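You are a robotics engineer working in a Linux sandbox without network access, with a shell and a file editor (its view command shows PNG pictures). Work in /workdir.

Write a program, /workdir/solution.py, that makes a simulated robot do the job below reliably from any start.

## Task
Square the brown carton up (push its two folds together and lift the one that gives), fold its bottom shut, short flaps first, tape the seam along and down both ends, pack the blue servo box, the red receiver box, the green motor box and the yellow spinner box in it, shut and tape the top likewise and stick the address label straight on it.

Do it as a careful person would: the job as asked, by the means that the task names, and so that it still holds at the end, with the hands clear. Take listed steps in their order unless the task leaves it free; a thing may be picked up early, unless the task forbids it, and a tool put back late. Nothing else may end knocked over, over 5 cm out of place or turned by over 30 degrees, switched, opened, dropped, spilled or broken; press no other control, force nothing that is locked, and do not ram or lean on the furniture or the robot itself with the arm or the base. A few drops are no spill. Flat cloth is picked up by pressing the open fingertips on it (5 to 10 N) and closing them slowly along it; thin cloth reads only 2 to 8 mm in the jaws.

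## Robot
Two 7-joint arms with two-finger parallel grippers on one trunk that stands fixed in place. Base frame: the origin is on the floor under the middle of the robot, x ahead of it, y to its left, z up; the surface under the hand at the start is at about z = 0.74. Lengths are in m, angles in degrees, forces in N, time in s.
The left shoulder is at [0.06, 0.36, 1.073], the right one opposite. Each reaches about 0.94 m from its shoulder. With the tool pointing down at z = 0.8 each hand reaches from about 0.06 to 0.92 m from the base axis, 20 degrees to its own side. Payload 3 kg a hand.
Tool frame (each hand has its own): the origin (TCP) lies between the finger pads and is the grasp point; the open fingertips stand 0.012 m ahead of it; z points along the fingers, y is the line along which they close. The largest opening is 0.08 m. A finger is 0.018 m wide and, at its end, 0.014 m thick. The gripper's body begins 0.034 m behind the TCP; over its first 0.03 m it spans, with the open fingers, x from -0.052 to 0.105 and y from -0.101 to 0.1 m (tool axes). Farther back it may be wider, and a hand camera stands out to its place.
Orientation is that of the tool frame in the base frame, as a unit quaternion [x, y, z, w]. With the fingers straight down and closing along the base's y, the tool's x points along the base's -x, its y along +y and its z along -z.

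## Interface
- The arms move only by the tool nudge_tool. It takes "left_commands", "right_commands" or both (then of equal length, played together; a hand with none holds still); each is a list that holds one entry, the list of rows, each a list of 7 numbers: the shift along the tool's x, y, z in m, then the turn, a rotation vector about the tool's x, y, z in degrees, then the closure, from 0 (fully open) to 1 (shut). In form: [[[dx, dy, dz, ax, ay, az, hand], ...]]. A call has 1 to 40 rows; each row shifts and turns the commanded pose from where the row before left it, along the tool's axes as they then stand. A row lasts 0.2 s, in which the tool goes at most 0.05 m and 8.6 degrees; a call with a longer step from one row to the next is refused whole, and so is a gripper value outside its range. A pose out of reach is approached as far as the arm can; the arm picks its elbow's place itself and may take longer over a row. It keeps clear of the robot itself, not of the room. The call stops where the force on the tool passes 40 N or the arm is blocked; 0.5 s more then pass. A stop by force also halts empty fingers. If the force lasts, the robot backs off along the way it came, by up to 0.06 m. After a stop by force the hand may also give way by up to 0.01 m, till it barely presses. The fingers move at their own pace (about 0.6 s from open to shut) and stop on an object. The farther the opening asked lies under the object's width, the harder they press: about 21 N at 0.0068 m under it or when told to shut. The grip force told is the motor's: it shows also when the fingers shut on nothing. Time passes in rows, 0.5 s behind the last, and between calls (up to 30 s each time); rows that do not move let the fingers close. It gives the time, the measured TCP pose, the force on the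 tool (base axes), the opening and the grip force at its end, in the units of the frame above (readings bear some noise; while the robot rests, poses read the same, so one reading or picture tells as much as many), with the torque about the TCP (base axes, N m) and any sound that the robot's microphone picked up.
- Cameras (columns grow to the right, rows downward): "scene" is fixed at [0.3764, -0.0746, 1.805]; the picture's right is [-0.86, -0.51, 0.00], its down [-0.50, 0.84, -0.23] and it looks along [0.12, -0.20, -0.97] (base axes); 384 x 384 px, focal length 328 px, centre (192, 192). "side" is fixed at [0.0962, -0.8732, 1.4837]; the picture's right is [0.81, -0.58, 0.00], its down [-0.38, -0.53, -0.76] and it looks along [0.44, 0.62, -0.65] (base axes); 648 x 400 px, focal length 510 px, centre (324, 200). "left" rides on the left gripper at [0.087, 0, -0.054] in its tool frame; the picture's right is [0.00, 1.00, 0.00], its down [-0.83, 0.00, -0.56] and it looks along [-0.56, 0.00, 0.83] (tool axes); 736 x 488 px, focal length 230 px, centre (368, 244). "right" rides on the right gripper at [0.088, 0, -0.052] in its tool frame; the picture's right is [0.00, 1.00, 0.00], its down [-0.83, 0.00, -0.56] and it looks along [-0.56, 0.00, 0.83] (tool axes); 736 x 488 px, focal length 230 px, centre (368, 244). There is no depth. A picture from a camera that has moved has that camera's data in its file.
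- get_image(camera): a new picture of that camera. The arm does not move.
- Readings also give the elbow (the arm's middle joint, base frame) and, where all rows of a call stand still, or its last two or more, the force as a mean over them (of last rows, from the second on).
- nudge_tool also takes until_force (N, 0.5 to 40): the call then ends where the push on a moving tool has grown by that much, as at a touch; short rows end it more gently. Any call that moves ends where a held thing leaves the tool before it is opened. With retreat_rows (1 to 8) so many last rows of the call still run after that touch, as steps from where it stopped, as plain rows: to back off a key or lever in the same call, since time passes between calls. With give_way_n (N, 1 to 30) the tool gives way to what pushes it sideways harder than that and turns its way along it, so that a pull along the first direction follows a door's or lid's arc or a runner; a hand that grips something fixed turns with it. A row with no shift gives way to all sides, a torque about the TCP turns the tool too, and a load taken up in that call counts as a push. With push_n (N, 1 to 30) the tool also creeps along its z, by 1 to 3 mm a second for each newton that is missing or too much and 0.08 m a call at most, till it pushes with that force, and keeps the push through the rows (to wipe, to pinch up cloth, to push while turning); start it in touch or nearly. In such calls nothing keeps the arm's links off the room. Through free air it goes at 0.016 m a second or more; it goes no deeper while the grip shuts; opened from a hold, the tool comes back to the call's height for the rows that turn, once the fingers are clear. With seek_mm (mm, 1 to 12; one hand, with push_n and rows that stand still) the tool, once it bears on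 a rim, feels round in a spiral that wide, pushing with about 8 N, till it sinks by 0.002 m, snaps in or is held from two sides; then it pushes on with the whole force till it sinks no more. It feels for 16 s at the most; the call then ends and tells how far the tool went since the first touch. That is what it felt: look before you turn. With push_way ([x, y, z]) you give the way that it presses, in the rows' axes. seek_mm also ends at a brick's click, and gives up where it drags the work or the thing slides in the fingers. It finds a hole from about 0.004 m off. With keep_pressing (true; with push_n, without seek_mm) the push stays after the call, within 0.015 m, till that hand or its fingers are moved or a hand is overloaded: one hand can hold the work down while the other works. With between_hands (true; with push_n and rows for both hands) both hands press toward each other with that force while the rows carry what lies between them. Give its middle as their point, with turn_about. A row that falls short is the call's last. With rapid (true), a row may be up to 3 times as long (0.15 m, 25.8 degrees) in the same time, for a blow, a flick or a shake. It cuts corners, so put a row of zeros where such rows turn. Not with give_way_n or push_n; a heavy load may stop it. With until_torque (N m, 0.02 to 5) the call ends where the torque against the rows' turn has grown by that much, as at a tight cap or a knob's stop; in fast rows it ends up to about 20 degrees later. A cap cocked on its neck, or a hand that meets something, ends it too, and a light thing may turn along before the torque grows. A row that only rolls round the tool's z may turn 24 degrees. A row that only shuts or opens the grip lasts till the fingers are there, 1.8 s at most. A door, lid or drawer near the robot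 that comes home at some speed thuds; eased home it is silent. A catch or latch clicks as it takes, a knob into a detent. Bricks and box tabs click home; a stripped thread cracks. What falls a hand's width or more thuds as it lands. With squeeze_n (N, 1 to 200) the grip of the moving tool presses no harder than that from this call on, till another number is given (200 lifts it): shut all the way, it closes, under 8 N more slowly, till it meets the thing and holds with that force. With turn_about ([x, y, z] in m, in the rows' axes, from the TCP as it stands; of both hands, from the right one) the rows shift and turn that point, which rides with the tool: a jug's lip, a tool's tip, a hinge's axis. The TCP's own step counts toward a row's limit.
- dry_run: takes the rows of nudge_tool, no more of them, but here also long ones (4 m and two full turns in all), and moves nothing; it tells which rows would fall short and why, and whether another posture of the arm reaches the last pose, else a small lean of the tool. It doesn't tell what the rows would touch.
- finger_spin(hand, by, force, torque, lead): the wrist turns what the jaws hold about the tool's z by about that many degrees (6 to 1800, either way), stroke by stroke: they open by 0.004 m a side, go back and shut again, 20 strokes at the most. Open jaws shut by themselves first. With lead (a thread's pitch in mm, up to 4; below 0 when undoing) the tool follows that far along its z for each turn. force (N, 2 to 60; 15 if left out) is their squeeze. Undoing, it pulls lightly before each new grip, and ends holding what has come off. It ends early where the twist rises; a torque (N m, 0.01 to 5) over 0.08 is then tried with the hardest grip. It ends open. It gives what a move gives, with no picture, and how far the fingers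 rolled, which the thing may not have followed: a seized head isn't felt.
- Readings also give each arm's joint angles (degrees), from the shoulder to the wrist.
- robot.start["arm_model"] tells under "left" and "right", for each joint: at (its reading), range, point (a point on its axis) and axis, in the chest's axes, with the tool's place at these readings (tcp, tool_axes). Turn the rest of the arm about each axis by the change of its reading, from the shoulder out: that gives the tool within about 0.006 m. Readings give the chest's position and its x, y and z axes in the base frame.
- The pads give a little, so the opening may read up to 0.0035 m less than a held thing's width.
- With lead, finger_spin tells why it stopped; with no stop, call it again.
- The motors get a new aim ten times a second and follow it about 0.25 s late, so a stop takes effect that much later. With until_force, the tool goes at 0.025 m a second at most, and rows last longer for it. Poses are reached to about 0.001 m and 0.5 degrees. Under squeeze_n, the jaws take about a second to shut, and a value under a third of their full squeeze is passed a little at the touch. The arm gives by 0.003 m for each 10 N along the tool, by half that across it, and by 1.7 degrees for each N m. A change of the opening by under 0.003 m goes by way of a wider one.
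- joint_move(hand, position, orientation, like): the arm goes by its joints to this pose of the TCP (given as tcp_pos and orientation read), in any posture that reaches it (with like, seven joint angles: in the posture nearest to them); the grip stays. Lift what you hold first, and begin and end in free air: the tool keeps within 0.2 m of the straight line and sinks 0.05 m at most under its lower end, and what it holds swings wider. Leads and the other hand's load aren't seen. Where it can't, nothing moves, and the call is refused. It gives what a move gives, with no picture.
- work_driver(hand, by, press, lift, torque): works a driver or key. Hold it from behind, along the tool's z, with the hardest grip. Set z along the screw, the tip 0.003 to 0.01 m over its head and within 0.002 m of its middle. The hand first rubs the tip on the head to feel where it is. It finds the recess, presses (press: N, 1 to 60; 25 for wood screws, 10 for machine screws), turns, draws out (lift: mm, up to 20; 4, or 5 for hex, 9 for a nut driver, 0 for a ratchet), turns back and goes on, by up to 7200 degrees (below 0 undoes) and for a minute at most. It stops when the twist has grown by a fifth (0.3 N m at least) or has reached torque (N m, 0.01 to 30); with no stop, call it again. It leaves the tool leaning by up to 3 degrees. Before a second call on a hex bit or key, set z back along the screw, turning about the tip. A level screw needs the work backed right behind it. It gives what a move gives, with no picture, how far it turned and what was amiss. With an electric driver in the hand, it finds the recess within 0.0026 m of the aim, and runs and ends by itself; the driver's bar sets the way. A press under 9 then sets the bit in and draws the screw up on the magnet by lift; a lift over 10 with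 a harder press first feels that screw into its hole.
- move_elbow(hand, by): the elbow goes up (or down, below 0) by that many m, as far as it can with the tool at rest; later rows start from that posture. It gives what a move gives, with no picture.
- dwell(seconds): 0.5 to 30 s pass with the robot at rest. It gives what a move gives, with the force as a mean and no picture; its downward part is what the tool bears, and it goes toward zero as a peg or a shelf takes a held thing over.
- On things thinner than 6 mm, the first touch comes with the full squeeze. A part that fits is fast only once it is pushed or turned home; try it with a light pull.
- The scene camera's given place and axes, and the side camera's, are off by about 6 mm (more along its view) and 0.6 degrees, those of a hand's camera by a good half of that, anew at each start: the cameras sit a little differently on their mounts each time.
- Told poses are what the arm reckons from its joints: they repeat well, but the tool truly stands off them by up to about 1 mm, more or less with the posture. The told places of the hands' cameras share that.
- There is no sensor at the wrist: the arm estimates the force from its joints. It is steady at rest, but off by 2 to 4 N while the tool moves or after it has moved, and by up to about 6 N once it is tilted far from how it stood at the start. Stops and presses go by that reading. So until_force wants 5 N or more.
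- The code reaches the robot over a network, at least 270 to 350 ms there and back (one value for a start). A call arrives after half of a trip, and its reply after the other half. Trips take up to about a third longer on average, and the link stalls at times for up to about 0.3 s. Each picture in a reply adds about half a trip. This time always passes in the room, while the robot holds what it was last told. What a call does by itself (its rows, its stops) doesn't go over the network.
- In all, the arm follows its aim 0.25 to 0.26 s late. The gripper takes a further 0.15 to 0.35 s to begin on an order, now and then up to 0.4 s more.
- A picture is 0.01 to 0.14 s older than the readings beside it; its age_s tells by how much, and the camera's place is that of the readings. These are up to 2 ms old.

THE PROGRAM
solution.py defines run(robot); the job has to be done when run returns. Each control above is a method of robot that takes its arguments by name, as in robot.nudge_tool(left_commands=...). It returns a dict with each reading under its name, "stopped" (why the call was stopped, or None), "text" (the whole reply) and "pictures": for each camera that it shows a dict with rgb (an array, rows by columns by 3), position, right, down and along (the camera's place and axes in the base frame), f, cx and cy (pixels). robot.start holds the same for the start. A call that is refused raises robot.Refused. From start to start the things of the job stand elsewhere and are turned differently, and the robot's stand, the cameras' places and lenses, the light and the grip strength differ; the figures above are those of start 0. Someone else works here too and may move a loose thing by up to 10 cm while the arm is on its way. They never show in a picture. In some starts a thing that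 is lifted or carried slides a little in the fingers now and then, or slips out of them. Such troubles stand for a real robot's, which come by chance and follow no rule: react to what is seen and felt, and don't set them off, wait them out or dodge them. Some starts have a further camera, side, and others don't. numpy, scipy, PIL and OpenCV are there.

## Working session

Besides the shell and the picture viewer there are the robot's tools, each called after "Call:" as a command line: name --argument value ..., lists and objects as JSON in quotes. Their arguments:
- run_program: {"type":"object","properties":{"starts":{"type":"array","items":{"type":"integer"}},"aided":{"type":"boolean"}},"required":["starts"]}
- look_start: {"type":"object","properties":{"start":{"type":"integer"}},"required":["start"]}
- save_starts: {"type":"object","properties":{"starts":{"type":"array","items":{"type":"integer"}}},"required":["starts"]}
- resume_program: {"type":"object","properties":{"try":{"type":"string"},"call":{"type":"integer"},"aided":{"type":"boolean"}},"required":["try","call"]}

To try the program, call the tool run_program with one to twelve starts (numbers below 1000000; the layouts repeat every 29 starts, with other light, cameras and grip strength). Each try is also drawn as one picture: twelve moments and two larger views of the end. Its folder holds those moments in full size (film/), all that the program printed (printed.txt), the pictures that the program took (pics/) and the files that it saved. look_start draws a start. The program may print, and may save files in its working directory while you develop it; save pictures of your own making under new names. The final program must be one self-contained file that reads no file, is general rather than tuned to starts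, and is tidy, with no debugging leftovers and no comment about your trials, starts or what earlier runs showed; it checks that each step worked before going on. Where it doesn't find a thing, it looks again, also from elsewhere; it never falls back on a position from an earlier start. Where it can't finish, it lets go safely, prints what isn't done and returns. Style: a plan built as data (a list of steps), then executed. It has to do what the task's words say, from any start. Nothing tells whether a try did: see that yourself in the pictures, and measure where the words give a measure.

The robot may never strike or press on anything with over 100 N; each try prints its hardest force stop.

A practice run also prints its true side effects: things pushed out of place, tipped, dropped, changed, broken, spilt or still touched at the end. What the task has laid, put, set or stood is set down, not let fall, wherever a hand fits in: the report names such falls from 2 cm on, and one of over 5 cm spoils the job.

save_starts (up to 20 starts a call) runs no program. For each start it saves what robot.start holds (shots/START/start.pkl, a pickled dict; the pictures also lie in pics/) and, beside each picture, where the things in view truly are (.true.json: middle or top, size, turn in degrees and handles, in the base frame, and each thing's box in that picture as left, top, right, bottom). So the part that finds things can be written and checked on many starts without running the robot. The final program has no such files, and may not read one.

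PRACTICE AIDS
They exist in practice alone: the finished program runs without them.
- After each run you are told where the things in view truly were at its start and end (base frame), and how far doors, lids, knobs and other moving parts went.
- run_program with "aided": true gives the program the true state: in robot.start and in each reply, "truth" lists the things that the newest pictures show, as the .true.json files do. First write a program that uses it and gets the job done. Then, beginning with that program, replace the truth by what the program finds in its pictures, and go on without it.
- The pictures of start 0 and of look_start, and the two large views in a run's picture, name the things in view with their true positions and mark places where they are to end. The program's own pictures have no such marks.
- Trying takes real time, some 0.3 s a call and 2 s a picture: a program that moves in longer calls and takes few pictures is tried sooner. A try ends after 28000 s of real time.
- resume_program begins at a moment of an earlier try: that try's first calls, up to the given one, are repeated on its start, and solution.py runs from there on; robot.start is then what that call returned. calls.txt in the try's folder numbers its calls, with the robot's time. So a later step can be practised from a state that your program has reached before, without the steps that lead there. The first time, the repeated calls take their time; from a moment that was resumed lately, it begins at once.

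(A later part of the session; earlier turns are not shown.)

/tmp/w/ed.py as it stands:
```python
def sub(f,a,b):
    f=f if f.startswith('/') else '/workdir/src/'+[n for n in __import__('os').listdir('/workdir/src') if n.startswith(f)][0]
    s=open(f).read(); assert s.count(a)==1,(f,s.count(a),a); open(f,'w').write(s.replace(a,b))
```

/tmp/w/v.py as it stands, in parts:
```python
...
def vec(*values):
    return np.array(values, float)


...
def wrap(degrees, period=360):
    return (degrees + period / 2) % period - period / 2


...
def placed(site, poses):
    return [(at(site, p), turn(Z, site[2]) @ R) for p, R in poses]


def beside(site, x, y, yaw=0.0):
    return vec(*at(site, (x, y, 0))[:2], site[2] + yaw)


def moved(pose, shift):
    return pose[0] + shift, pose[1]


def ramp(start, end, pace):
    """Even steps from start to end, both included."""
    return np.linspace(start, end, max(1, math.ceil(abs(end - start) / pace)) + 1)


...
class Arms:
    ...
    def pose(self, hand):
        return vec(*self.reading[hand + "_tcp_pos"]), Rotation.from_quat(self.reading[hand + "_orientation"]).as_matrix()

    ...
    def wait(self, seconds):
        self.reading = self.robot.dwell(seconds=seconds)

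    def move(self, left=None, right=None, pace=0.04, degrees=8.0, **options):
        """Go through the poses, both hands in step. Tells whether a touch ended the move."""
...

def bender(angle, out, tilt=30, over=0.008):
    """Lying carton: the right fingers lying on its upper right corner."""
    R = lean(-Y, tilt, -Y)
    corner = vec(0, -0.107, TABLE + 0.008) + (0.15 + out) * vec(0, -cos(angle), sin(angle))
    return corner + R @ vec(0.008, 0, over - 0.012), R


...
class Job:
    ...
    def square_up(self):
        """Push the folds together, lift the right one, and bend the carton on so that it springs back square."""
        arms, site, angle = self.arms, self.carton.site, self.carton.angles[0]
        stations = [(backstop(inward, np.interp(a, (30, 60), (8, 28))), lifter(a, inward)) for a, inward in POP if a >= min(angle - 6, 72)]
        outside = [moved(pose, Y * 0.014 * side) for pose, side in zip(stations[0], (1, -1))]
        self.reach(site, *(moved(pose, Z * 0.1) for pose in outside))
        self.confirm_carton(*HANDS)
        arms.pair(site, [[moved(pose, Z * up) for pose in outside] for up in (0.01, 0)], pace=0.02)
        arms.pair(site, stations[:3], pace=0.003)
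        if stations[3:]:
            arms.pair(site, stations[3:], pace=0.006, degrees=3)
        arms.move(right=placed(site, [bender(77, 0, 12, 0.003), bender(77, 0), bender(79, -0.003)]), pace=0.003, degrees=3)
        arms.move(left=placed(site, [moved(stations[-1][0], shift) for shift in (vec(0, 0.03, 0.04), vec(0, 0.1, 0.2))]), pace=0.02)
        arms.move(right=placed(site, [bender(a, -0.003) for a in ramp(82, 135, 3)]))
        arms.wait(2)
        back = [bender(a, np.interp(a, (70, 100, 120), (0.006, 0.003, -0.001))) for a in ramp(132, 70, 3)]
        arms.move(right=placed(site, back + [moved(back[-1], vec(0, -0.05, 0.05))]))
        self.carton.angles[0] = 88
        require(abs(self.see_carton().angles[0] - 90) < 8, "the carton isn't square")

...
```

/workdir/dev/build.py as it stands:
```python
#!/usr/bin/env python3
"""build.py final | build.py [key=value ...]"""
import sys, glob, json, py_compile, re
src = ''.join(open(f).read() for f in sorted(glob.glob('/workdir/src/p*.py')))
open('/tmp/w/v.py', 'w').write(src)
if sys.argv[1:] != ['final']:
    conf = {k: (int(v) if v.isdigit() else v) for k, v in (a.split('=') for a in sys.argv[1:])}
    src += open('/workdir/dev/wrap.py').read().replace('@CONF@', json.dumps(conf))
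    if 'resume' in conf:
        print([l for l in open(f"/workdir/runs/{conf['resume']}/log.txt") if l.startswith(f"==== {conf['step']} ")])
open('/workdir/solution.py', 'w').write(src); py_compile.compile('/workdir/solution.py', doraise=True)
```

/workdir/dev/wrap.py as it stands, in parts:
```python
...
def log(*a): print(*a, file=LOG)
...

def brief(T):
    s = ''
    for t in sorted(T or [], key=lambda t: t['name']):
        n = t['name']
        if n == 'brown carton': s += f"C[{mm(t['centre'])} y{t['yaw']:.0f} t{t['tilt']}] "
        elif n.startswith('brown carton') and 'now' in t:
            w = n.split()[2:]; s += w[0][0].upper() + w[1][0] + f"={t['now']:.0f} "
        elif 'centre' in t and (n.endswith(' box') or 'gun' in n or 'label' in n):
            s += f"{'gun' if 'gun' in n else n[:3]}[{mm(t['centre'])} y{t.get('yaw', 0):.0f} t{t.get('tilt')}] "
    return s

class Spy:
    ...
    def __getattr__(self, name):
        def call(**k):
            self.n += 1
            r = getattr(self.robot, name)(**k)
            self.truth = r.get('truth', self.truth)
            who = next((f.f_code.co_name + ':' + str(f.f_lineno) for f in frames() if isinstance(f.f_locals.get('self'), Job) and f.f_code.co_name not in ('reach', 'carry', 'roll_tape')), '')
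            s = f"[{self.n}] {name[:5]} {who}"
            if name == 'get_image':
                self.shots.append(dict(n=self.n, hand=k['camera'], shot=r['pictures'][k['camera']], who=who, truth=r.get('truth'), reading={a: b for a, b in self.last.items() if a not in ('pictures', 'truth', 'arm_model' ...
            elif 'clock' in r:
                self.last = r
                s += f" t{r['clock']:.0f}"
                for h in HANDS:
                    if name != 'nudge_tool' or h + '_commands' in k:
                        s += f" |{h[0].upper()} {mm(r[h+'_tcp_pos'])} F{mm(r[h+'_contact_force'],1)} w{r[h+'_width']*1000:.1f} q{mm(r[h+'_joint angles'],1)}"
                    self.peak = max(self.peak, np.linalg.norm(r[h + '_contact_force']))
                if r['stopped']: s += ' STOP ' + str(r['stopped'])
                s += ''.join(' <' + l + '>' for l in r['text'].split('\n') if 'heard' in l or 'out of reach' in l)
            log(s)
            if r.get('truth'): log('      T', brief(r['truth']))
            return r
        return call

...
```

```bash
cd /workdir/runs; cat > /workdir/dev/lg <<'E'
#!/bin/bash
# lg RUN STEP [STEP2] : the log of these steps, shortened
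d=$(ls -d /workdir/runs/$1* | head -1); awk -v a="$2" -v b="${3:-$2}" '/^====/{on=($2>=a && $2<=b)} on' $d/log.txt | grep -v '^\[[0-9]*\] get_i' | sed -E 's/ q-?[0-9]+(,-?[0-9]+){6}//g; s/ nudge / /'
E
chmod +x /workdir/dev/lg; /workdir/dev/lg 050_start10 2 3 | cut -c1-220; /workdir/dev/lg 050_start0 1 2 | grep -v '^      T' | cut -c1-200
```

```text
==== 2 bring the flat carton into reach after call 12 cpu 14
[13] see_carton:1100 t34 |L 490,-229,964 F-1,-1,0 w80.0 |R 584,-460,964 F0,1,1 w80.0
      T add[743,-144,815 y-90 t0] blu[733,-23,754 y-156 t0] C[538,-269,742 y-90 t0] Bb=0 Bt=0 Bw=178 Fb=0 Lb=0 Lt=0 Lw=2 Rt=-0 Rw=2 gre[393,-22,760 y-1 t0] red[469,-76,752 y-161 t0] yel[595,-12,758 y171 t0] 
      T add[743,-144,815 y-90 t0] blu[733,-23,754 y-156 t0] C[538,-269,742 y-90 t0] Bb=0 Bt=0 Bw=178 Fb=0 Lb=0 Lt=0 Lw=2 Rt=-0 Rw=2 gre[393,-22,760 y-1 t0] red[469,-76,752 y-161 t0] yel[595,-12,758 y171 t0] 
      T add[743,-144,815 y-90 t0] blu[733,-23,754 y-156 t0] C[538,-269,742 y-90 t0] Bb=0 Bt=0 Bw=178 Fb=0 Lb=0 Lt=0 Lw=2 Rt=-0 Rw=2 gre[393,-22,760 y-1 t0] red[469,-76,752 y-161 t0] yel[595,-12,758 y171 t0] 
   SEEK 538,-269 y0.1 a2 q0.86
   SEE err -0.2,-0.4 y0.1 angles 2 true 2 at 538,-269 y0.0
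[16] slide_carton:1188 t40 |L 350,350,1100 F-2,-1,1 w80.0 |R 538,-344,830 F0,1,1 w80.0
      T add[743,-144,815 y-90 t0] blu[733,-23,754 y-156 t0] C[538,-269,742 y-90 t0] Bb=0 Bt=0 Bw=178 Fb=0 Ft=0 Lb=0 Lt=0 Lw=2 Rw=2 gre[393,-22,760 y-1 t0] red[469,-76,752 y-161 t0] yel[595,-12,758 y171 t0] 
      T add[743,-144,815 y-90 t0] blu[733,-23,754 y-156 t0] C[538,-269,742 y-90 t0] Bb=0 Bt=0 Bw=178 Fb=0 Ft=0 Lb=0 Lt=0 Lw=2 gre[393,-22,760 y-1 t0] lab[769,-144,777 y-90 t0] red[469,-76,752 y-161 t0] yel[595,-12,758 y1
[18] slide_carton:1190 t42 |R 538,-345,775 F-0,1,1 w80.0
      T add[743,-144,815 y-90 t0] blu[733,-23,754 y-156 t0] C[538,-269,742 y-90 t0] Bb=0 Bt=0 Bw=178 Fb=0 Ft=0 Lb=0 Lt=0 Lw=2 gre[393,-22,760 y-1 t0] lab[769,-144,777 y-90 t0] red[469,-76,752 y-161 t0] yel[595,-12,758 y1
[19] slide_carton:1191 t44 |R 539,-345,764 F-7,0,21 w80.0
      T add[743,-144,815 y-90 t0] blu[733,-23,754 y-156 t0] C[538,-269,742 y-90 t0] Bb=0 Bt=0 Bw=178 Fb=0 Ft=0 Lb=0 Lt=0 Lw=2 gre[393,-22,760 y-1 t0] lab[769,-144,777 y-90 t0] red[469,-76,752 y-161 t0] yel[595,-12,758 y1
[20] slide_carton:1192 t48 |R 492,-373,764 F7,4,16 w80.0
      T add[743,-144,815 y-90 t0] blu[733,-23,754 y-156 t0] C[505,-297,742 y-99 t0] Bb=0 Bt=0 Bw=178 Fb=0 Ft=0 Lb=0 Lt=0 Lw=2 gre[393,-22,760 y-1 t0] red[469,-76,752 y-161 t0] gun[582,-660,769 y10 t0] yel[595,-12,758 y17
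[21] slide_carton:1193 t49 |R 487,-373,787 F-0,-0,-1 w80.0
      T add[743,-144,815 y-90 t0] blu[733,-23,754 y-156 t0] C[502,-298,742 y-99 t0] Bb=0 Bt=0 Bw=178 Fb=0 Ft=0 Lb=0 Lt=0 Lw=2 gre[393,-22,760 y-1 t0] red[469,-76,752 y-161 t0] gun[582,-660,769 y10 t0] yel[595,-12,758 y17
[22] see_carton:1100 t55 |L 440,-258,963 F-1,-1,2 w80.0 |R 534,-490,964 F-1,2,-1 w80.0
      T add[743,-144,815 y-90 t0] blu[733,-23,754 y-156 t0] C[502,-298,742 y-99 t0] Bb=0 Bt=0 Bw=178 Fb=0 Ft=0 Lb=0 Lt=0 Lw=2 gre[393,-22,760 y-1 t0] red[469,-76,752 y-161 t0] gun[582,-660,769 y10 t0] yel[595,-12,758 y17
      T add[743,-144,815 y-90 t0] blu[733,-23,754 y-156 t0] C[502,-298,742 y-99 t0] Bb=0 Bt=0 Bw=178 Fb=0 Ft=0 Lb=0 Lt=0 Lw=2 gre[393,-22,760 y-1 t0] red[469,-76,752 y-161 t0] gun[582,-660,769 y10 t0] yel[595,-12,758 y17
      T add[743,-144,815 y-90 t0] blu[733,-23,754 y-156 t0] C[502,-298,742 y-99 t0] Bb=0 Bt=0 Bw=178 Fb=0 Ft=0 Lb=0 Lt=0 Lw=2 gre[393,-22,760 y-1 t0] red[469,-76,752 y-161 t0] gun[582,-660,769 y10 t0] yel[595,-12,758 y17
   SEEK 501,-298 y-9.0 a2 q0.80
   SEE err -0.6,0.1 y0.0 angles 2 true 2 at 502,-298 y-9.0
   peak 22 sites 
==== 3 square the carton up after call 24 cpu 14
[25] square_up:1202 t60 |L 521,-173,854 F-2,-0,2 w0.0 |R 459,-569,855 F0,0,2 w0.0
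      T add[743,-144,815 y-90 t0] blu[733,-23,754 y-156 t0] C[502,-298,742 y-99 t0] Bb=0 Bt=0 Bw=178 Fb=0 Ft=0 Lb=0 Lt=0 Lw=2 gre[393,-22,760 y-1 t0] red[469,-76,752 y-161 t0] gun[582,-660,769 y10 t0] yel[595,-12,758 y17
      T add[743,-144,815 y-90 t0] blu[733,-23,754 y-156 t0] C[502,-298,742 y-99 t0] Bb=0 Bt=0 Bw=178 Fb=0 Ft=0 Lb=0 Lt=0 Lw=2 gre[393,-22,760 y-1 t0] red[469,-76,752 y-161 t0] gun[582,-660,769 y10 t0] yel[595,-12,758 y17
      T add[743,-144,815 y-90 t0] blu[733,-23,754 y-156 t0] C[502,-298,742 y-99 t0] Bb=0 Bt=0 Bw=178 Lb=0 Lt=0 Lw=2 Rb=0 Rt=-0 Rw=2 gre[393,-22,760 y-1 t0] red[469,-76,752 y-161 t0] yel[595,-12,758 y171 t0] 
[28] square_up:1204 t63 |L 521,-173,754 F-2,-1,2 w0.0 |R 459,-569,754 F1,1,0 w0.0
      T add[743,-144,815 y-90 t0] blu[733,-23,754 y-156 t0] C[502,-298,742 y-99 t0] Bb=0 Bt=0 Bw=178 Lb=0 Lt=0 Lw=2 Rb=0 Rt=-0 Rw=2 gre[393,-22,760 y-1 t0] red[469,-76,752 y-161 t0] yel[595,-12,758 y171 t0] 
[29] square_up:1205 t66 |L 522,-184,754 F-2,20,7 w0.0 |R 461,-556,770 F-4,-19,1 w0.0
      T add[743,-144,815 y-90 t0] blu[733,-23,754 y-156 t0] C[504,-298,742 y-99 t0] Bb=0 Bt=0 Bw=172 Lb=0 Lt=0 Lw=8 Rb=0 Rt=-0 Rw=8 gre[393,-22,760 y-1 t0] red[469,-76,752 y-161 t0] yel[595,-12,758 y171 t0] 
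[30] square_up:1207 t74 |L 519,-184,755 F-3,1,0 w0.0 |R 477,-454,897 F-0,-3,1 w0.0
      T add[743,-144,815 y-90 t0] blu[733,-23,754 y-156 t0] C[502,-302,746 y-99 t2] Bb=0 Bt=0 Bw=103 Lb=0 Lt=0 Lw=77 Rb=0 Rt=-0 Rw=77 gre[393,-22,760 y-1 t0] red[469,-76,752 y-161 t0] yel[595,-12,758 y171 t0] 
[31] square_up:1208 t77 |R 480,-438,901 F-3,-3,4 w0.0
      T add[743,-144,815 y-90 t0] blu[733,-23,754 y-156 t0] C[501,-303,744 y-99 t1] Bb=0 Bt=0 Bw=98 Lb=0 Lt=0 Lw=82 Rb=0 Rt=-0 Rw=82 gre[393,-22,760 y-1 t0] red[469,-76,752 y-161 t0] yel[595,-12,758 y171 t0] 
[32] square_up:1209 t80 |L 534,-86,955 F-3,-2,-1 w0.0
      T add[743,-144,815 y-90 t0] blu[733,-23,754 y-156 t0] C[508,-264,742 y-99 t0] Bb=0 Bt=0 Bw=149 Lb=0 Lt=0 Lw=31 Rb=-0 Rt=-0 Rw=31 gre[393,-22,760 y-1 t0] red[469,-76,752 y-161 t0] yel[595,-12,758 y171 t0] 
[33] square_up:1210 t85 |R 500,-308,860 F-1,-0,0 w0.0
      T add[743,-144,815 y-90 t0] blu[733,-23,754 y-156 t0] C[508,-264,742 y-99 t0] Bb=0 Bt=0 Bw=149 Fb=0 Ft=0 Lb=0 Lt=0 Lw=31 Rw=31 gre[393,-22,760 y-1 t0] red[469,-76,752 y-161 t0] yel[595,-12,758 y171 t0] 
[34] dwell square_up:1211 t88 |L 534,-86,954 F-4,-1,2 w0.0 |R 500,-307,859 F-1,-0,1 w0.0
      T add[743,-144,815 y-90 t0] blu[733,-23,754 y-156 t0] C[508,-264,742 y-99 t0] Bb=0 Bt=0 Bw=149 Fb=0 Ft=0 Lb=0 Lt=0 Lw=31 Rw=31 gre[393,-22,760 y-1 t0] red[469,-76,752 y-161 t0] yel[595,-12,758 y171 t0] 
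[35] square_up:1213 t94 |R 467,-512,953 F-0,1,1 w0.0
      T add[743,-144,815 y-90 t0] blu[733,-23,754 y-156 t0] C[508,-264,742 y-99 t0] Bb=0 Bt=0 Bw=149 Lb=0 Lt=0 Lw=31 Rb=-0 Rt=-0 Rw=31 gre[393,-22,760 y-1 t0] red[469,-76,752 y-161 t0] yel[595,-12,758 y171 t0] 
[36] see_carton:1100 t98 |L 456,-191,1030 F-2,-2,-0 w80.0 |R 546,-413,1030 F1,-0,-0 w79.6
      T add[743,-144,815 y-90 t0] blu[733,-23,754 y-156 t0] C[508,-264,742 y-99 t0] Bb=0 Bt=0 Bw=149 Lb=0 Lt=0 Lw=31 Rb=-0 Rt=-0 Rw=31 gre[393,-22,760 y-1 t0] red[469,-76,752 y-161 t0] yel[595,-12,758 y171 t0] 
      T add[743,-144,815 y-90 t0] blu[733,-23,754 y-156 t0] C[508,-264,742 y-99 t0] Bb=0 Bt=0 Bw=149 Lb=0 Lt=0 Lw=31 Rb=-0 Rt=-0 Rw=31 gre[393,-22,760 y-1 t0] red[469,-76,752 y-161 t0] yel[595,-12,758 y171 t0] 
      T add[743,-144,815 y-90 t0] blu[733,-23,754 y-156 t0] C[508,-264,742 y-99 t0] Bb=0 Bt=0 Bw=149 Lb=0 Lt=0 Lw=31 Rb=-0 Rt=-0 Rw=31 gre[393,-22,760 y-1 t0] red[469,-76,752 y-161 t0] yel[595,-12,758 y171 t0] 
   SEEK 501,-298 y-9.5 a53 q0.35
[39] see_carton:1100 t102 |L 531,-169,1106 F-2,1,1 w80.0 |R 471,-435,1106 F0,2,-0 w79.6
      T add[743,-144,815 y-90 t0] blu[733,-23,754 y-156 t0] C[508,-264,742 y-99 t0] Bb=0 Bt=0 Bw=149 Lb=0 Lt=0 Lw=31 Rb=-0 Rt=-0 Rw=31 gre[393,-22,760 y-1 t0] red[469,-76,752 y-161 t0] yel[595,-12,758 y171 t0] 
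      T add[743,-144,815 y-90 t0] blu[733,-23,754 y-156 t0] C[508,-264,742 y-99 t0] Bb=0 Bt=0 Bw=149 Lb=0 Lt=0 Lw=31 Rb=-0 Rt=-0 Rw=31 gre[393,-22,760 y-1 t0] red[469,-76,752 y-161 t0] yel[595,-12,758 y171 t0] 
      T add[743,-144,815 y-90 t0] blu[733,-23,754 y-156 t0] C[508,-264,742 y-99 t0] Bb=0 Bt=0 Bw=149 Lb=0 Lt=0 Lw=31 Rb=-0 Rt=-0 Rw=31 gre[393,-22,760 y-1 t0] red[469,-76,752 y-161 t0] yel[595,-12,758 y171 t0] 
   SEEK 501,-298 y-9.5 a53 q0.21
   SEE err -6.6,-33.9 y0.0 angles 88 true 31 at 508,-264 y-9.0 BAD
   peak 22 sites 
==== 1 make room after call 12 cpu 7
[13] pick:1121 t36 |L 350,350,1100 F0,-0,2 w80.0 |R 431,-121,854 F-0,-1,0 w69.9
   FIT green 431,-121 235.2 q0.89 from 430,-123 234.7
[15] pick:1126 t37 |R 431,-120,809 F-0,-1,0 w69.9
[16] pick:1127 t39 |R 432,-121,779 F-0,-0,1 w69.9
[17] pick:1129 t41 |R 432,-121,779 F1,-0,1 w47.7
[18] pick:1130 t43 |R 431,-121,819 F-0,0,-0 w47.7
[19] make_room:1161 t47 |R 696,-16,820 F-0,-0,-1 w47.7
[20] set_down:1135 t48 |R 695,-16,805 F-0,0,0 w47.7
[21] set_down:1136 t50 |R 696,-16,779 F-0,-0,-0 w47.7
[22] set_down:1137 t52 |R 696,-16,779 F-0,-1,1 w57.8
[23] set_down:1138 t54 |R 695,-16,839 F-0,-0,1 w57.8
   peak 3 sites {'lying': [0.51, -0.32, -5.0], 'bottom up': [0.565, -0.31, 0.0], 'top up': [0.545, -0.315, 0.0]}
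==== 2 bring the flat carton into reach after call 23 cpu 15
[24] see_carton:1100 t59 |L 454,-270,963 F-1,2,2 w80.0 |R 547,-501,964 F-1,2,0 w79.8
   SEEK 530,-314 y-21.5 a3 q0.74
[27] slide_carton:1188 t65 |L 350,350,1100 F-1,1,2 w80.0 |R 502,-383,829 F-1,-0,-0 w79.8
[29] slide_carton:1190 t67 |R 503,-383,776 F0,-1,1 w79.8
[30] slide_carton:1191 t69 |R 502,-382,764 F-6,1,21 w79.8
[31] slide_carton:1192 t72 |R 504,-393,764 F-5,4,20 w79.6
[32] slide_carton:1193 t74 |R 503,-394,786 F-0,-1,-0 w79.8
[33] see_carton:1100 t80 |L 457,-279,964 F1,1,1 w80.0 |R 549,-510,964 F-0,0,1 w79.8
   SEEK 515,-320 y-10.4 a3 q0.80
   SEE err -1.2,-1.2 y-0.4 angles 3 true 2 at 516,-319 y-10.0
   peak 22 sites 
```

```bash
cd /tmp/w; python3 - <<'E'
from ed import sub
sub('/workdir/dev/wrap.py','''def brief(T):
    s = ''
''','''SEEN = {}
def brief(T):
    out = ''
    for s, key in brief_all(T):
        if SEEN.get(key) != s.replace('-0 ', '0 '): out += s
        SEEN[key] = s.replace('-0 ', '0 ')
    return out

def brief_all(T):
''')
sub('/workdir/dev/wrap.py','''        n = t['name']
''','''        n = t['name']; s = ''
''')
sub('/workdir/dev/wrap.py','''t{t.get('tilt')}] "
    return s
''','''t{t.get('tilt')}] "
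        yield s, n
''')
sub('/workdir/dev/wrap.py','''            log(s)
            if r.get('truth'): log('      T', brief(r['truth']))
''','''            t = brief(r.get('truth'))
            if t or name != 'get_image': log(s + (' ## ' + t if t else ''))
''')
sub('/workdir/dev/lg'," | grep -v '^\\[[0-9]*\\] get_i'","")
sub('p3','tilt=30, over=0.008','tilt=40, over=0.008')
sub('p6','''        arms.move(right=placed(site, [bender(77, 0, 12, 0.003), bender(77, 0), bender(79, -0.003)]), pace=0.003, degrees=3)
        arms.move(left=placed(site, [moved(stations[-1][0], shift) for shift in (vec(0, 0.03, 0.04), vec(0, 0.1, 0.2))]), pace=0.02)
        arms.move(right=placed(site, [bender(a, -0.003) for a in ramp(82, 135, 3)]))
        arms.wait(2)
        back = [bender(a, np.interp(a, (70, 100, 120), (0.006, 0.003, -0.001))) for a in ramp(132, 70, 3)]
''','''        hinged = beside(site, 0, -0.004)
        arms.move(right=placed(hinged, [bender(78, 0, 12, 0.003), bender(78, -0.002)]), pace=0.003, degrees=3)
        arms.move(right=placed(hinged, [bender(80, -0.02)]), pace=0.002, until_force=10)
        out = arms.pose("right")[0][2] - bender(80, 0)[0][2] - 0.004
        arms.move(right=placed(hinged, [bender(82, out)]), pace=0.002)
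        arms.move(left=placed(site, [moved(stations[-1][0], shift) for shift in (vec(0, 0.03, 0.04), vec(0, 0.1, 0.2))]), pace=0.02)
        site = hinged
        for a0, a1 in ((85, 100), (103, 118), (121, 135)):
            arms.move(right=placed(site, [bender(a, out + np.interp(a, (85, 110), (0, 0.002))) for a in ramp(a0, a1, 3)]))
        arms.wait(2)
        back = [bender(a, out + np.interp(a, (70, 100, 120), (0.011, 0.008, 0.004))) for a in ramp(132, 70, 3)]
''')
E
/workdir/dev/build.py override=1 attempts=1 resume=050_start10 step=3
```

```text
['==== 3 square the carton up after call 24 cpu 14\n']
```

Call:
resume_program --try "050_start10" --call 24 --aided true

```text
start 10: the program ran to its end; ended at 63 s after 4 calls; force stops 1, the hardest at 40 N; side effects: none; picture: runs/051_start10/film.png
truly, at the start (base frame, m): brown carton middle [0.538, -0.269, 0.742], turned -90.0 degrees; blue servo box middle [0.733, -0.023, 0.754], turned -156.0 degrees; brown carton inside top [0.494, -0.269, 0.818], turned -90.0 degrees; red receiver box middle [0.469, -0.076, 0.752], turned -161.0 degrees; green motor box middle [0.393, -0.022, 0.76], turned -1.0 degrees; yellow spinner box middle [0.595, -0.012, 0.758], turned 171.0 degrees; address label middle [0.743, -0.144, 0.815], turned -90.0 degrees; brown carton back bottom flap middle [0.449, -0.419, 0.751], turned to 0.0 degrees (shut 90.0, open 0.0); brown carton back wall middle [0.538, -0.419, 0.751], turned to 178.0 degrees (shut 90.0, open 0.0); brown carton back top flap middle [0.627, -0.419, 0.751], turned to 0.0 degrees (shut 90.0, open 0.0); grey sock middle [0.705, 0.126, 0.771], its own corners (two of the hem, then the upper outer ends) [[0.659, 0.146, 0.743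], [0.695, 0.106, 0.754], [0.713, 0.134, 0.741], [0.73, 0.181, 0.742]], the middle of its top edge [0.713, 0.139, 0.83], 22% lying open; red tape gun middle [0.582, -0.66, 0.769], turned 10.0 degrees; grey sock middle [0.561, 0.13, 0.769], its own corners (two of the hem, then the upper outer ends) [[0.535, 0.095, 0.745], [0.59, 0.147, 0.749], [0.548, 0.166, 0.75], [0.593, 0.171, 0.75]], the middle of its top edge [0.559, 0.091, 0.775], 21% lying open; brown carton front bottom flap middle [0.449, -0.269, 0.742], turned to 0.0 degrees (shut 90.0, open 0.0); brown carton left bottom flap middle [0.453, -0.239, 0.748], turned to 0.0 degrees (shut 90.0, open 0.0); brown carton left wall middle [0.538, -0.239, 0.748], turned to 2.0 degrees (shut 90.0, open 0.0)
truly, at the end (base frame, m): brown carton middle [0.502, -0.298, 0.742], turned -99.0 degrees; blue servo box middle [0.733, -0.023, 0.754], turned -156.0 degrees; brown carton inside top [0.458, -0.291, 0.818], turned -99.0 degrees; red receiver box middle [0.469, -0.076, 0.752], turned -161.0 degrees; green motor box middle [0.393, -0.022, 0.76], turned -1.0 degrees; yellow spinner box middle [0.595, -0.012, 0.758], turned 171.0 degrees; address label middle [0.743, -0.144, 0.815], turned -90.0 degrees; brown carton right wall middle [0.474, -0.476, 0.744], turned to 2.0 degrees (shut 90.0, open 0.0); brown carton left wall middle [0.507, -0.268, 0.748], turned to 2.0 degrees (shut 90.0, open 0.0); brown carton back wall middle [0.479, -0.446, 0.751], turned to 178.0 degrees (shut 90.0, open 0.0); brown carton right bottom flap middle [0.39, -0.463, 0.744], turned to 0.0 degrees (shut 90.0, open 0.0); brown carton left bottom flap middle [0.423, -0.255, 0.748], turned to 0.0 degrees (shut 90.0, open 0.0); brown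 carton right top flap middle [0.558, -0.489, 0.744], turned to -0.0 degrees (shut 90.0, open 0.0); brown carton left top flap middle [0.591, -0.281, 0.748], turned to 0.0 degrees (shut 90.0, open 0.0); brown carton back bottom flap middle [0.391, -0.432, 0.751], turned to 0.0 degrees (shut 90.0, open 0.0); brown carton back top flap middle [0.567, -0.46, 0.751], turned to 0.0 degrees (shut 90.0, open 0.0)
truly, parts that move: brown carton back bottom flap turns from 90 (shut) to 0 (open) degrees: 0 at the start, 0 to 0 on the way, 0 at the end; brown carton back wall turns from 90 (shut) to 0 (open) degrees: 178 at the start, 178 to 178 on the way, 178 at the end; brown carton back top flap turns from 90 (shut) to 0 (open) degrees: 0 at the start, 0 to 0 on the way, 0 at the end; brown carton front bottom flap turns from 90 (shut) to 0 (open) degrees: 0 at the start, 0 to 0.1 on the way, 0.1 at the end; brown carton left bottom flap turns from 90 (shut) to 0 (open) degrees: 0 at the start, 0 to 0 on the way, 0 at the end; brown carton left wall turns from 90 (shut) to 0 (open) degrees: 2 at the start, 2 to 2 on the way, 2 at the end; brown carton left top flap turns from 90 (shut) to 0 (open) degrees: 0 at the start, 0 to 0 on the way, 0 at the end; brown carton front top flap turns from 90 (shut) to 0 (open) degrees: 0 at the start, 0 to 0.1 on the way, 0.1 at the end
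While trying to square the carton up: stopped in row 6 (left hand): the force on the tool passed its limit at 40 N (the readings are from after the stop); the commanded pose is now the measured one
FAILED at 3 call 28
```

```bash
cd /workdir; ls; wc -l src/*.py; ls runs | tail -5; dev/lg 051 3 | cut -c1-220
```

```text
__pycache__
dev
pics
runs
shots
solution.py
src
start0
  295 src/p1_base.py
  332 src/p2_vision.py
  133 src/p3_poses.py
  158 src/p4_bench.py
  110 src/p5_eyes.py
  445 src/p6_job.py
   23 src/p7_run.py
 1496 total
049_start10
049_start7
050_start0
050_start10
051_start10
==== 3 square the carton up after call 24 cpu 1
[25] square_up:1202 t60 |L 521,-173,853 F-1,-1,1 w0.0 |R 459,-569,854 F-0,-0,1 w0.0 ## add[743,-144,815 y-90 t0] blu[733,-23,754 y-156 t0] C[502,-298,742 y-99 t0] Bb=0 Bt=0 Bw=178 Fb=0 Ft=0 Lb=0 Lt=0 Lw=2 gre[393,-22,760
[27] get_i confirm_carton:1111 ## Rb=0 Rt=-0 Rw=2 
[28] square_up:1204 t63 |L 521,-172,754 F-1,-1,1 w14.1 |R 459,-569,754 F1,1,-1 w0.0 STOP stopped in row 6 (left hand): the force on the tool passed its limit at 40 N (the readings are from after the stop); the commanded 
   peak 2 sites 
```

```bash
cd /workdir; cat src/p1*.py
```

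```text
"""Square a flat carton up, tape its bottom, pack it, tape its top and label it.

The hands' cameras find each thing by fitting its outline. Every motion is laid out in the
frame of the thing that it works on; the places of work are chosen for reach and clearance.
PLAN, at the end, lists the steps. Each step looks, acts and checks, and is tried again if
its check fails.
"""
import itertools
import math

import cv2
import numpy as np
from scipy.optimize import least_squares
from scipy.spatial import cKDTree
from scipy.spatial.transform import Rotation

X, Y, Z = np.eye(3)
HANDS = ("left", "right")
SHOULDER = {"left": np.array([0.06, 0.36, 1.073]), "right": np.array([0.06, -0.36, 1.073])}
TABLE = 0.74

# The carton: half length and width to the walls' middles, and heights over its middle.
LENGTH, WIDTH, HEIGHT, CARD, FLAP = 0.1067, 0.0767, 0.0505, 0.002, 0.075
SHORT_HINGE = 0.047
ON_FLAPS, ON_BOTTOM = TABLE + HEIGHT + FLAP + 0.0005, TABLE + HEIGHT + 0.0015
FLOOR = TABLE + 0.007
TUBE = HEIGHT + FLAP

BOXES = {
    "blue": (0.045, 0.060, 0.028),
    "red": (0.042, 0.065, 0.024),
    "green": (0.048, 0.055, 0.040),
    "yellow": (0.040, 0.055, 0.036),
}

# The label and its feeder, about the label's middle, x pointing into the feeder.
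LABEL, LABEL_Z = (0.114, 0.076), TABLE + 0.075
FEEDER = ((-0.026, -0.059, TABLE), (0.082, 0.059, TABLE + 0.072))

# The tape gun as it lies on its side, about its roller, x pointing away from the handle.
GUN_Z, ROLLER = TABLE + 0.029, 0.012
GUN_GRASP = np.array([-0.187, 0.033, 0.008])
GUN_ROLL, ROLL = np.array([-0.105, 0.06]), 0.0535
GUN_HANDLE = ((-0.2935, 0.0233, GUN_Z - 0.016), (-0.1655, 0.0432, GUN_Z + 0.015))


class Trouble(Exception):
    """A motion or a check failed."""


def require(condition, complaint):
    if not condition:
        raise Trouble(complaint)


# ---------------------------------------------------------------- geometry
# A pose is (position, rotation matrix). A site is (x, y, yaw in degrees) on the table.

def vec(*values):
    return np.array(values, float)


def unit(v):
    return np.asarray(v, float) / np.linalg.norm(v)


def sin(degrees):
    return math.sin(math.radians(degrees))


def cos(degrees):
    return math.cos(math.radians(degrees))


def wrap(degrees, period=360):
    return (degrees + period / 2) % period - period / 2


def spin(rotation_vector):
    return cv2.Rodrigues(np.array(rotation_vector, float))[0]


def turn(axis, degrees):
    return spin(unit(axis) * math.radians(degrees))


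def between(first, second):
    """The rotation vector from one orientation to another, in the first one's axes."""
    return Rotation.from_matrix(first.T @ second).as_rotvec()


def frame(z, x):
    z = unit(z)
    x = unit(x - z * np.dot(x, z))
    return np.column_stack([x, np.cross(z, x), z])


DOWN = frame(-Z, -X)


def lean(toward, degrees, camera_side):
    """Fingers down, but pointing so many degrees toward a level direction."""
    return turn(np.cross(toward, Z), degrees) @ frame(-Z, camera_side)


def at(site, points):
    """Points of a site's frame in the base frame."""
    return np.asarray(points) @ turn(Z, site[2]).T + vec(site[0], site[1], 0)


def placed(site, poses):
    return [(at(site, p), turn(Z, site[2]) @ R) for p, R in poses]


def beside(site, x, y, yaw=0.0):
    return vec(*at(site, (x, y, 0))[:2], site[2] + yaw)


def moved(pose, shift):
    return pose[0] + shift, pose[1]


def ramp(start, end, pace):
    """Even steps from start to end, both included."""
    return np.linspace(start, end, max(1, math.ceil(abs(end - start) / pace)) + 1)


def swing_twist(hand, pose):
    """An orientation as a tilt and a turn about the vertical, on the side that the wrist can take."""
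    p, R = pose
    axis = np.cross(-Z, R[:, 2])
    swing = axis * math.atan2(np.linalg.norm(axis), -R[2, 2]) / max(np.linalg.norm(axis), 1e-9)
    level = spin(-swing) @ R @ DOWN.T
    middle = wrist_middle(hand, pose)
    return swing, middle + wrap(math.degrees(math.atan2(level[1, 0], level[0, 0])) - middle)


def wrist_middle(hand, pose):
    x, y, _ = pose[0] - 0.21 * pose[1][:, 2] - SHOULDER[hand]
    return math.degrees(math.atan2(y, x)) + 45


def blend(hand, first, last, count=10):
    (swing0, twist0), (swing1, twist1) = swing_twist(hand, first), swing_twist(hand, last)
    return [(first[0] + (last[0] - first[0]) * k,
             spin(swing0 + (swing1 - swing0) * k) @ turn(Z, twist0 + (twist1 - twist0) * k) @ DOWN)
            for k in np.linspace(0, 1, count + 1)]


def strain(hand, p, R):
    """By how much poses lie beyond the arm's easy reach, or too near its shoulder."""
    along = R[..., 2]
    wrist = p - 0.2104 * along - SHOULDER[hand]
    distance = np.linalg.norm(wrist, axis=-1)
    ahead = np.sum(wrist * along, axis=-1)
    stretch = np.hypot(ahead, np.sqrt(np.maximum(distance ** 2 - ahead ** 2, 0)) - 0.088)
    return np.maximum(stretch - 0.69, 0.28 - distance)


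def within_reach(hand, pose):
    """The pose, drawn toward the shoulder as far as the arm needs."""
    back = unit((SHOULDER[hand] - pose[0] + 0.21 * pose[1][:, 2]) * (1, 1, 0))
    while 0 < strain(hand, *pose) > strain(hand, *moved(pose, back * 0.005)):
        pose = moved(pose, back * 0.005)
    return pose


# ---------------------------------------------------------------- clearance

def lattice(low, high, pitch=0.022):
    return np.array(list(itertools.product(*(ramp(a, b, pitch) for a, b in zip(low, high)))))


def ring(radius, z, count=12):
    return np.array([(radius * cos(a), radius * sin(a), z) for a in np.arange(count) * 360 / count])


HAND_BODY = np.vstack([
    lattice((-0.017, -0.104, -0.1), (0.017, 0.104, -0.035), 0.035),
    lattice((-0.032, -0.06, -0.1), (0.032, 0.06, -0.035), 0.04),
    lattice((-0.055, -0.016, -0.083), (-0.032, 0.016, -0.047), 0.04),
    [(x, y, z) for x, z in ((0.098, -0.048), (0.113, -0.071), (0.09, -0.086), (0.07, -0.06)) for y in (-0.014, 0.014)],
    ring(0.045, -0.11), ring(0.07, -0.15), ring(0.055, -0.2), ring(0.055, -0.26),
])


def hand_points(pose, opening=0.0):
    fingers = [(x, side * (opening / 2 + out), z) for x in (-0.009, 0.009) for side in (-1, 1)
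               for out, z in ((0, 0.012), (0.015, 0.012), (0.02, -0.012), (0.026, -0.034))]
    return np.vstack([HAND_BODY, fingers]) @ pose[1].T + pose[0]


class Solid:
    """A block that things keep clear of: its corners in the frame of a site, which may be tilted."""

    def __init__(self, site, low, high, tilt=0.0):
        self.origin, self.axes = vec(site[0], site[1], TABLE), turn(Z, site[2]) @ turn(Y, tilt)
        self.middle, self.half = (vec(*high) + low) / 2 - Z * TABLE, (vec(*high) - low) / 2

    def distance(self, points):
        over = np.abs((points - self.origin) @ self.axes - self.middle) - self.half
        return np.linalg.norm(np.maximum(over, 0), axis=-1) + np.minimum(over.max(axis=-1), 0)


def clearance(points, solids):
    """The least distance of a cloud of points, or of each in a stack of clouds, from the solids."""
    return np.min([solid.distance(points).min(axis=-1) for solid in solids], axis=0)


# ---------------------------------------------------------------- the arms

class Arms:
    """Moves the hands through poses given in the base frame."""

    def __init__(self, robot):
        self.robot, self.reading = robot, robot.start
        self.opening = {hand: robot.start[hand + "_width"] for hand in HANDS}
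        self.aim = {hand: self.pose(hand) for hand in HANDS}

    def pose(self, hand):
        return vec(*self.reading[hand + "_tcp_pos"]), Rotation.from_quat(self.reading[hand + "_orientation"]).as_matrix()

    def force(self, hand):
        return vec(*self.reading[hand + "_contact_force"])

    def width(self, hand):
        return self.reading[hand + "_width"]

    def wait(self, seconds):
        self.reading = self.robot.dwell(seconds=seconds)

    def move(self, left=None, right=None, pace=0.04, degrees=8.0, **options):
        """Go through the poses, both hands in step. Tells whether a touch ended the move."""
        ways = {hand: [self.aim[hand], *way] for hand, way in zip(HANDS, (left, right)) if way}
        rows = {hand: [] for hand in ways}
        for legs in zip(*(zip(way, way[1:]) for way in ways.values())):
            turns = [between(a[1], b[1]) for a, b in legs]
            count = math.ceil(max(1, *(np.linalg.norm(b[0] - a[0]) / pace - 1e-6 for a, b in legs),
                                  *(math.degrees(np.linalg.norm(t)) / degrees - 1e-6 for t in turns)))
            for hand, (a, b), t in zip(ways, legs, turns):
                rows[hand] += [(a[0] + (b[0] - a[0]) * k, a[1] @ spin(t * k)) for k in np.arange(1, count + 1) / count]
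        total = len(next(iter(rows.values())))
        size = math.ceil(total / math.ceil(total / 40))
        return any(self.play({hand: rows[hand][i:i + size] for hand in rows}, options) for i in range(0, total, size))

    def play(self, rows, options):
        commands = {}
        for hand, poses in rows.items():
            closure = float(np.clip(1 - self.opening[hand] / 0.08, 0, 1))
            commands[hand + "_commands"] = [[
                [*map(float, a[1].T @ (b[0] - a[0])), *map(float, np.degrees(between(a[1], b[1]))), closure]
                for a, b in zip([self.aim[hand], *poses], poses)]]
        self.reading = self.robot.nudge_tool(**commands, **options)
        stop = self.reading["stopped"] or next((s for s in self.reading["text"].split("\n") if "out of reach" in s), None)
        if stop is None:
            self.aim.update({hand: poses[-1] for hand, poses in rows.items()})
            return False
        self.aim.update({hand: self.pose(hand) for hand in (HANDS if self.reading["stopped"] else rows)})
        require("until_force" in options and self.reading["stopped"], stop)
        return True

    def pair(self, site, pairs, **options):
        """Move both hands through (left, right) poses of a site's frame."""
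        return self.move(*(placed(site, way) for way in zip(*pairs)), **options)

    def shift(self, hand, *shifts, **options):
        return self.move(**{hand: [moved(self.aim[hand], s) for s in shifts]}, **options)

    def grip(self, hand, opening):
        self.opening[hand] = opening
        self.move(**{hand: [self.aim[hand]]})
        return self.width(hand)

    def travel(self, ceiling, left=None, right=None, **options):
        """Rise till the whole hand is over the ceiling, cross over, and sink to the pose."""
        ways = {}
        for hand, goal in zip(HANDS, (left, right)):
            if goal is not None:
                way = [moved(pose, Z * max(0.0, ceiling - hand_points(pose)[:, 2].min())) for pose in blend(hand, self.aim[hand], goal)]
                ways[hand] = way[:1] + [within_reach(hand, pose) for pose in way[1:-1]] + way[-1:] + [goal]
        self.move(**ways, **{"pace": 0.048, "degrees": 8.4, **options})

    def sweep(self, hand, goal, **options):
        """Go straight to the pose, but for a bow where the arm is too short."""
        (p, R), shares = self.aim[hand], np.arange(1, 10) / 10
        way = [within_reach(hand, (p + (goal[0] - p) * k, R @ spin(between(R, goal[1]) * k))) for k in shares]
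        self.move(**{hand: way + [goal]}, **options)

    def swing(self, hand, pose, like):
        """Go by the joints, into the posture nearest to the given one."""
        self.reading = self.robot.joint_move(hand=hand, position=list(map(float, pose[0])), like=like,
                                             orientation=list(map(float, Rotation.from_matrix(pose[1]).as_quat())))
        self.aim[hand] = self.pose(hand)
        require(not self.reading["stopped"], self.reading["stopped"])
```

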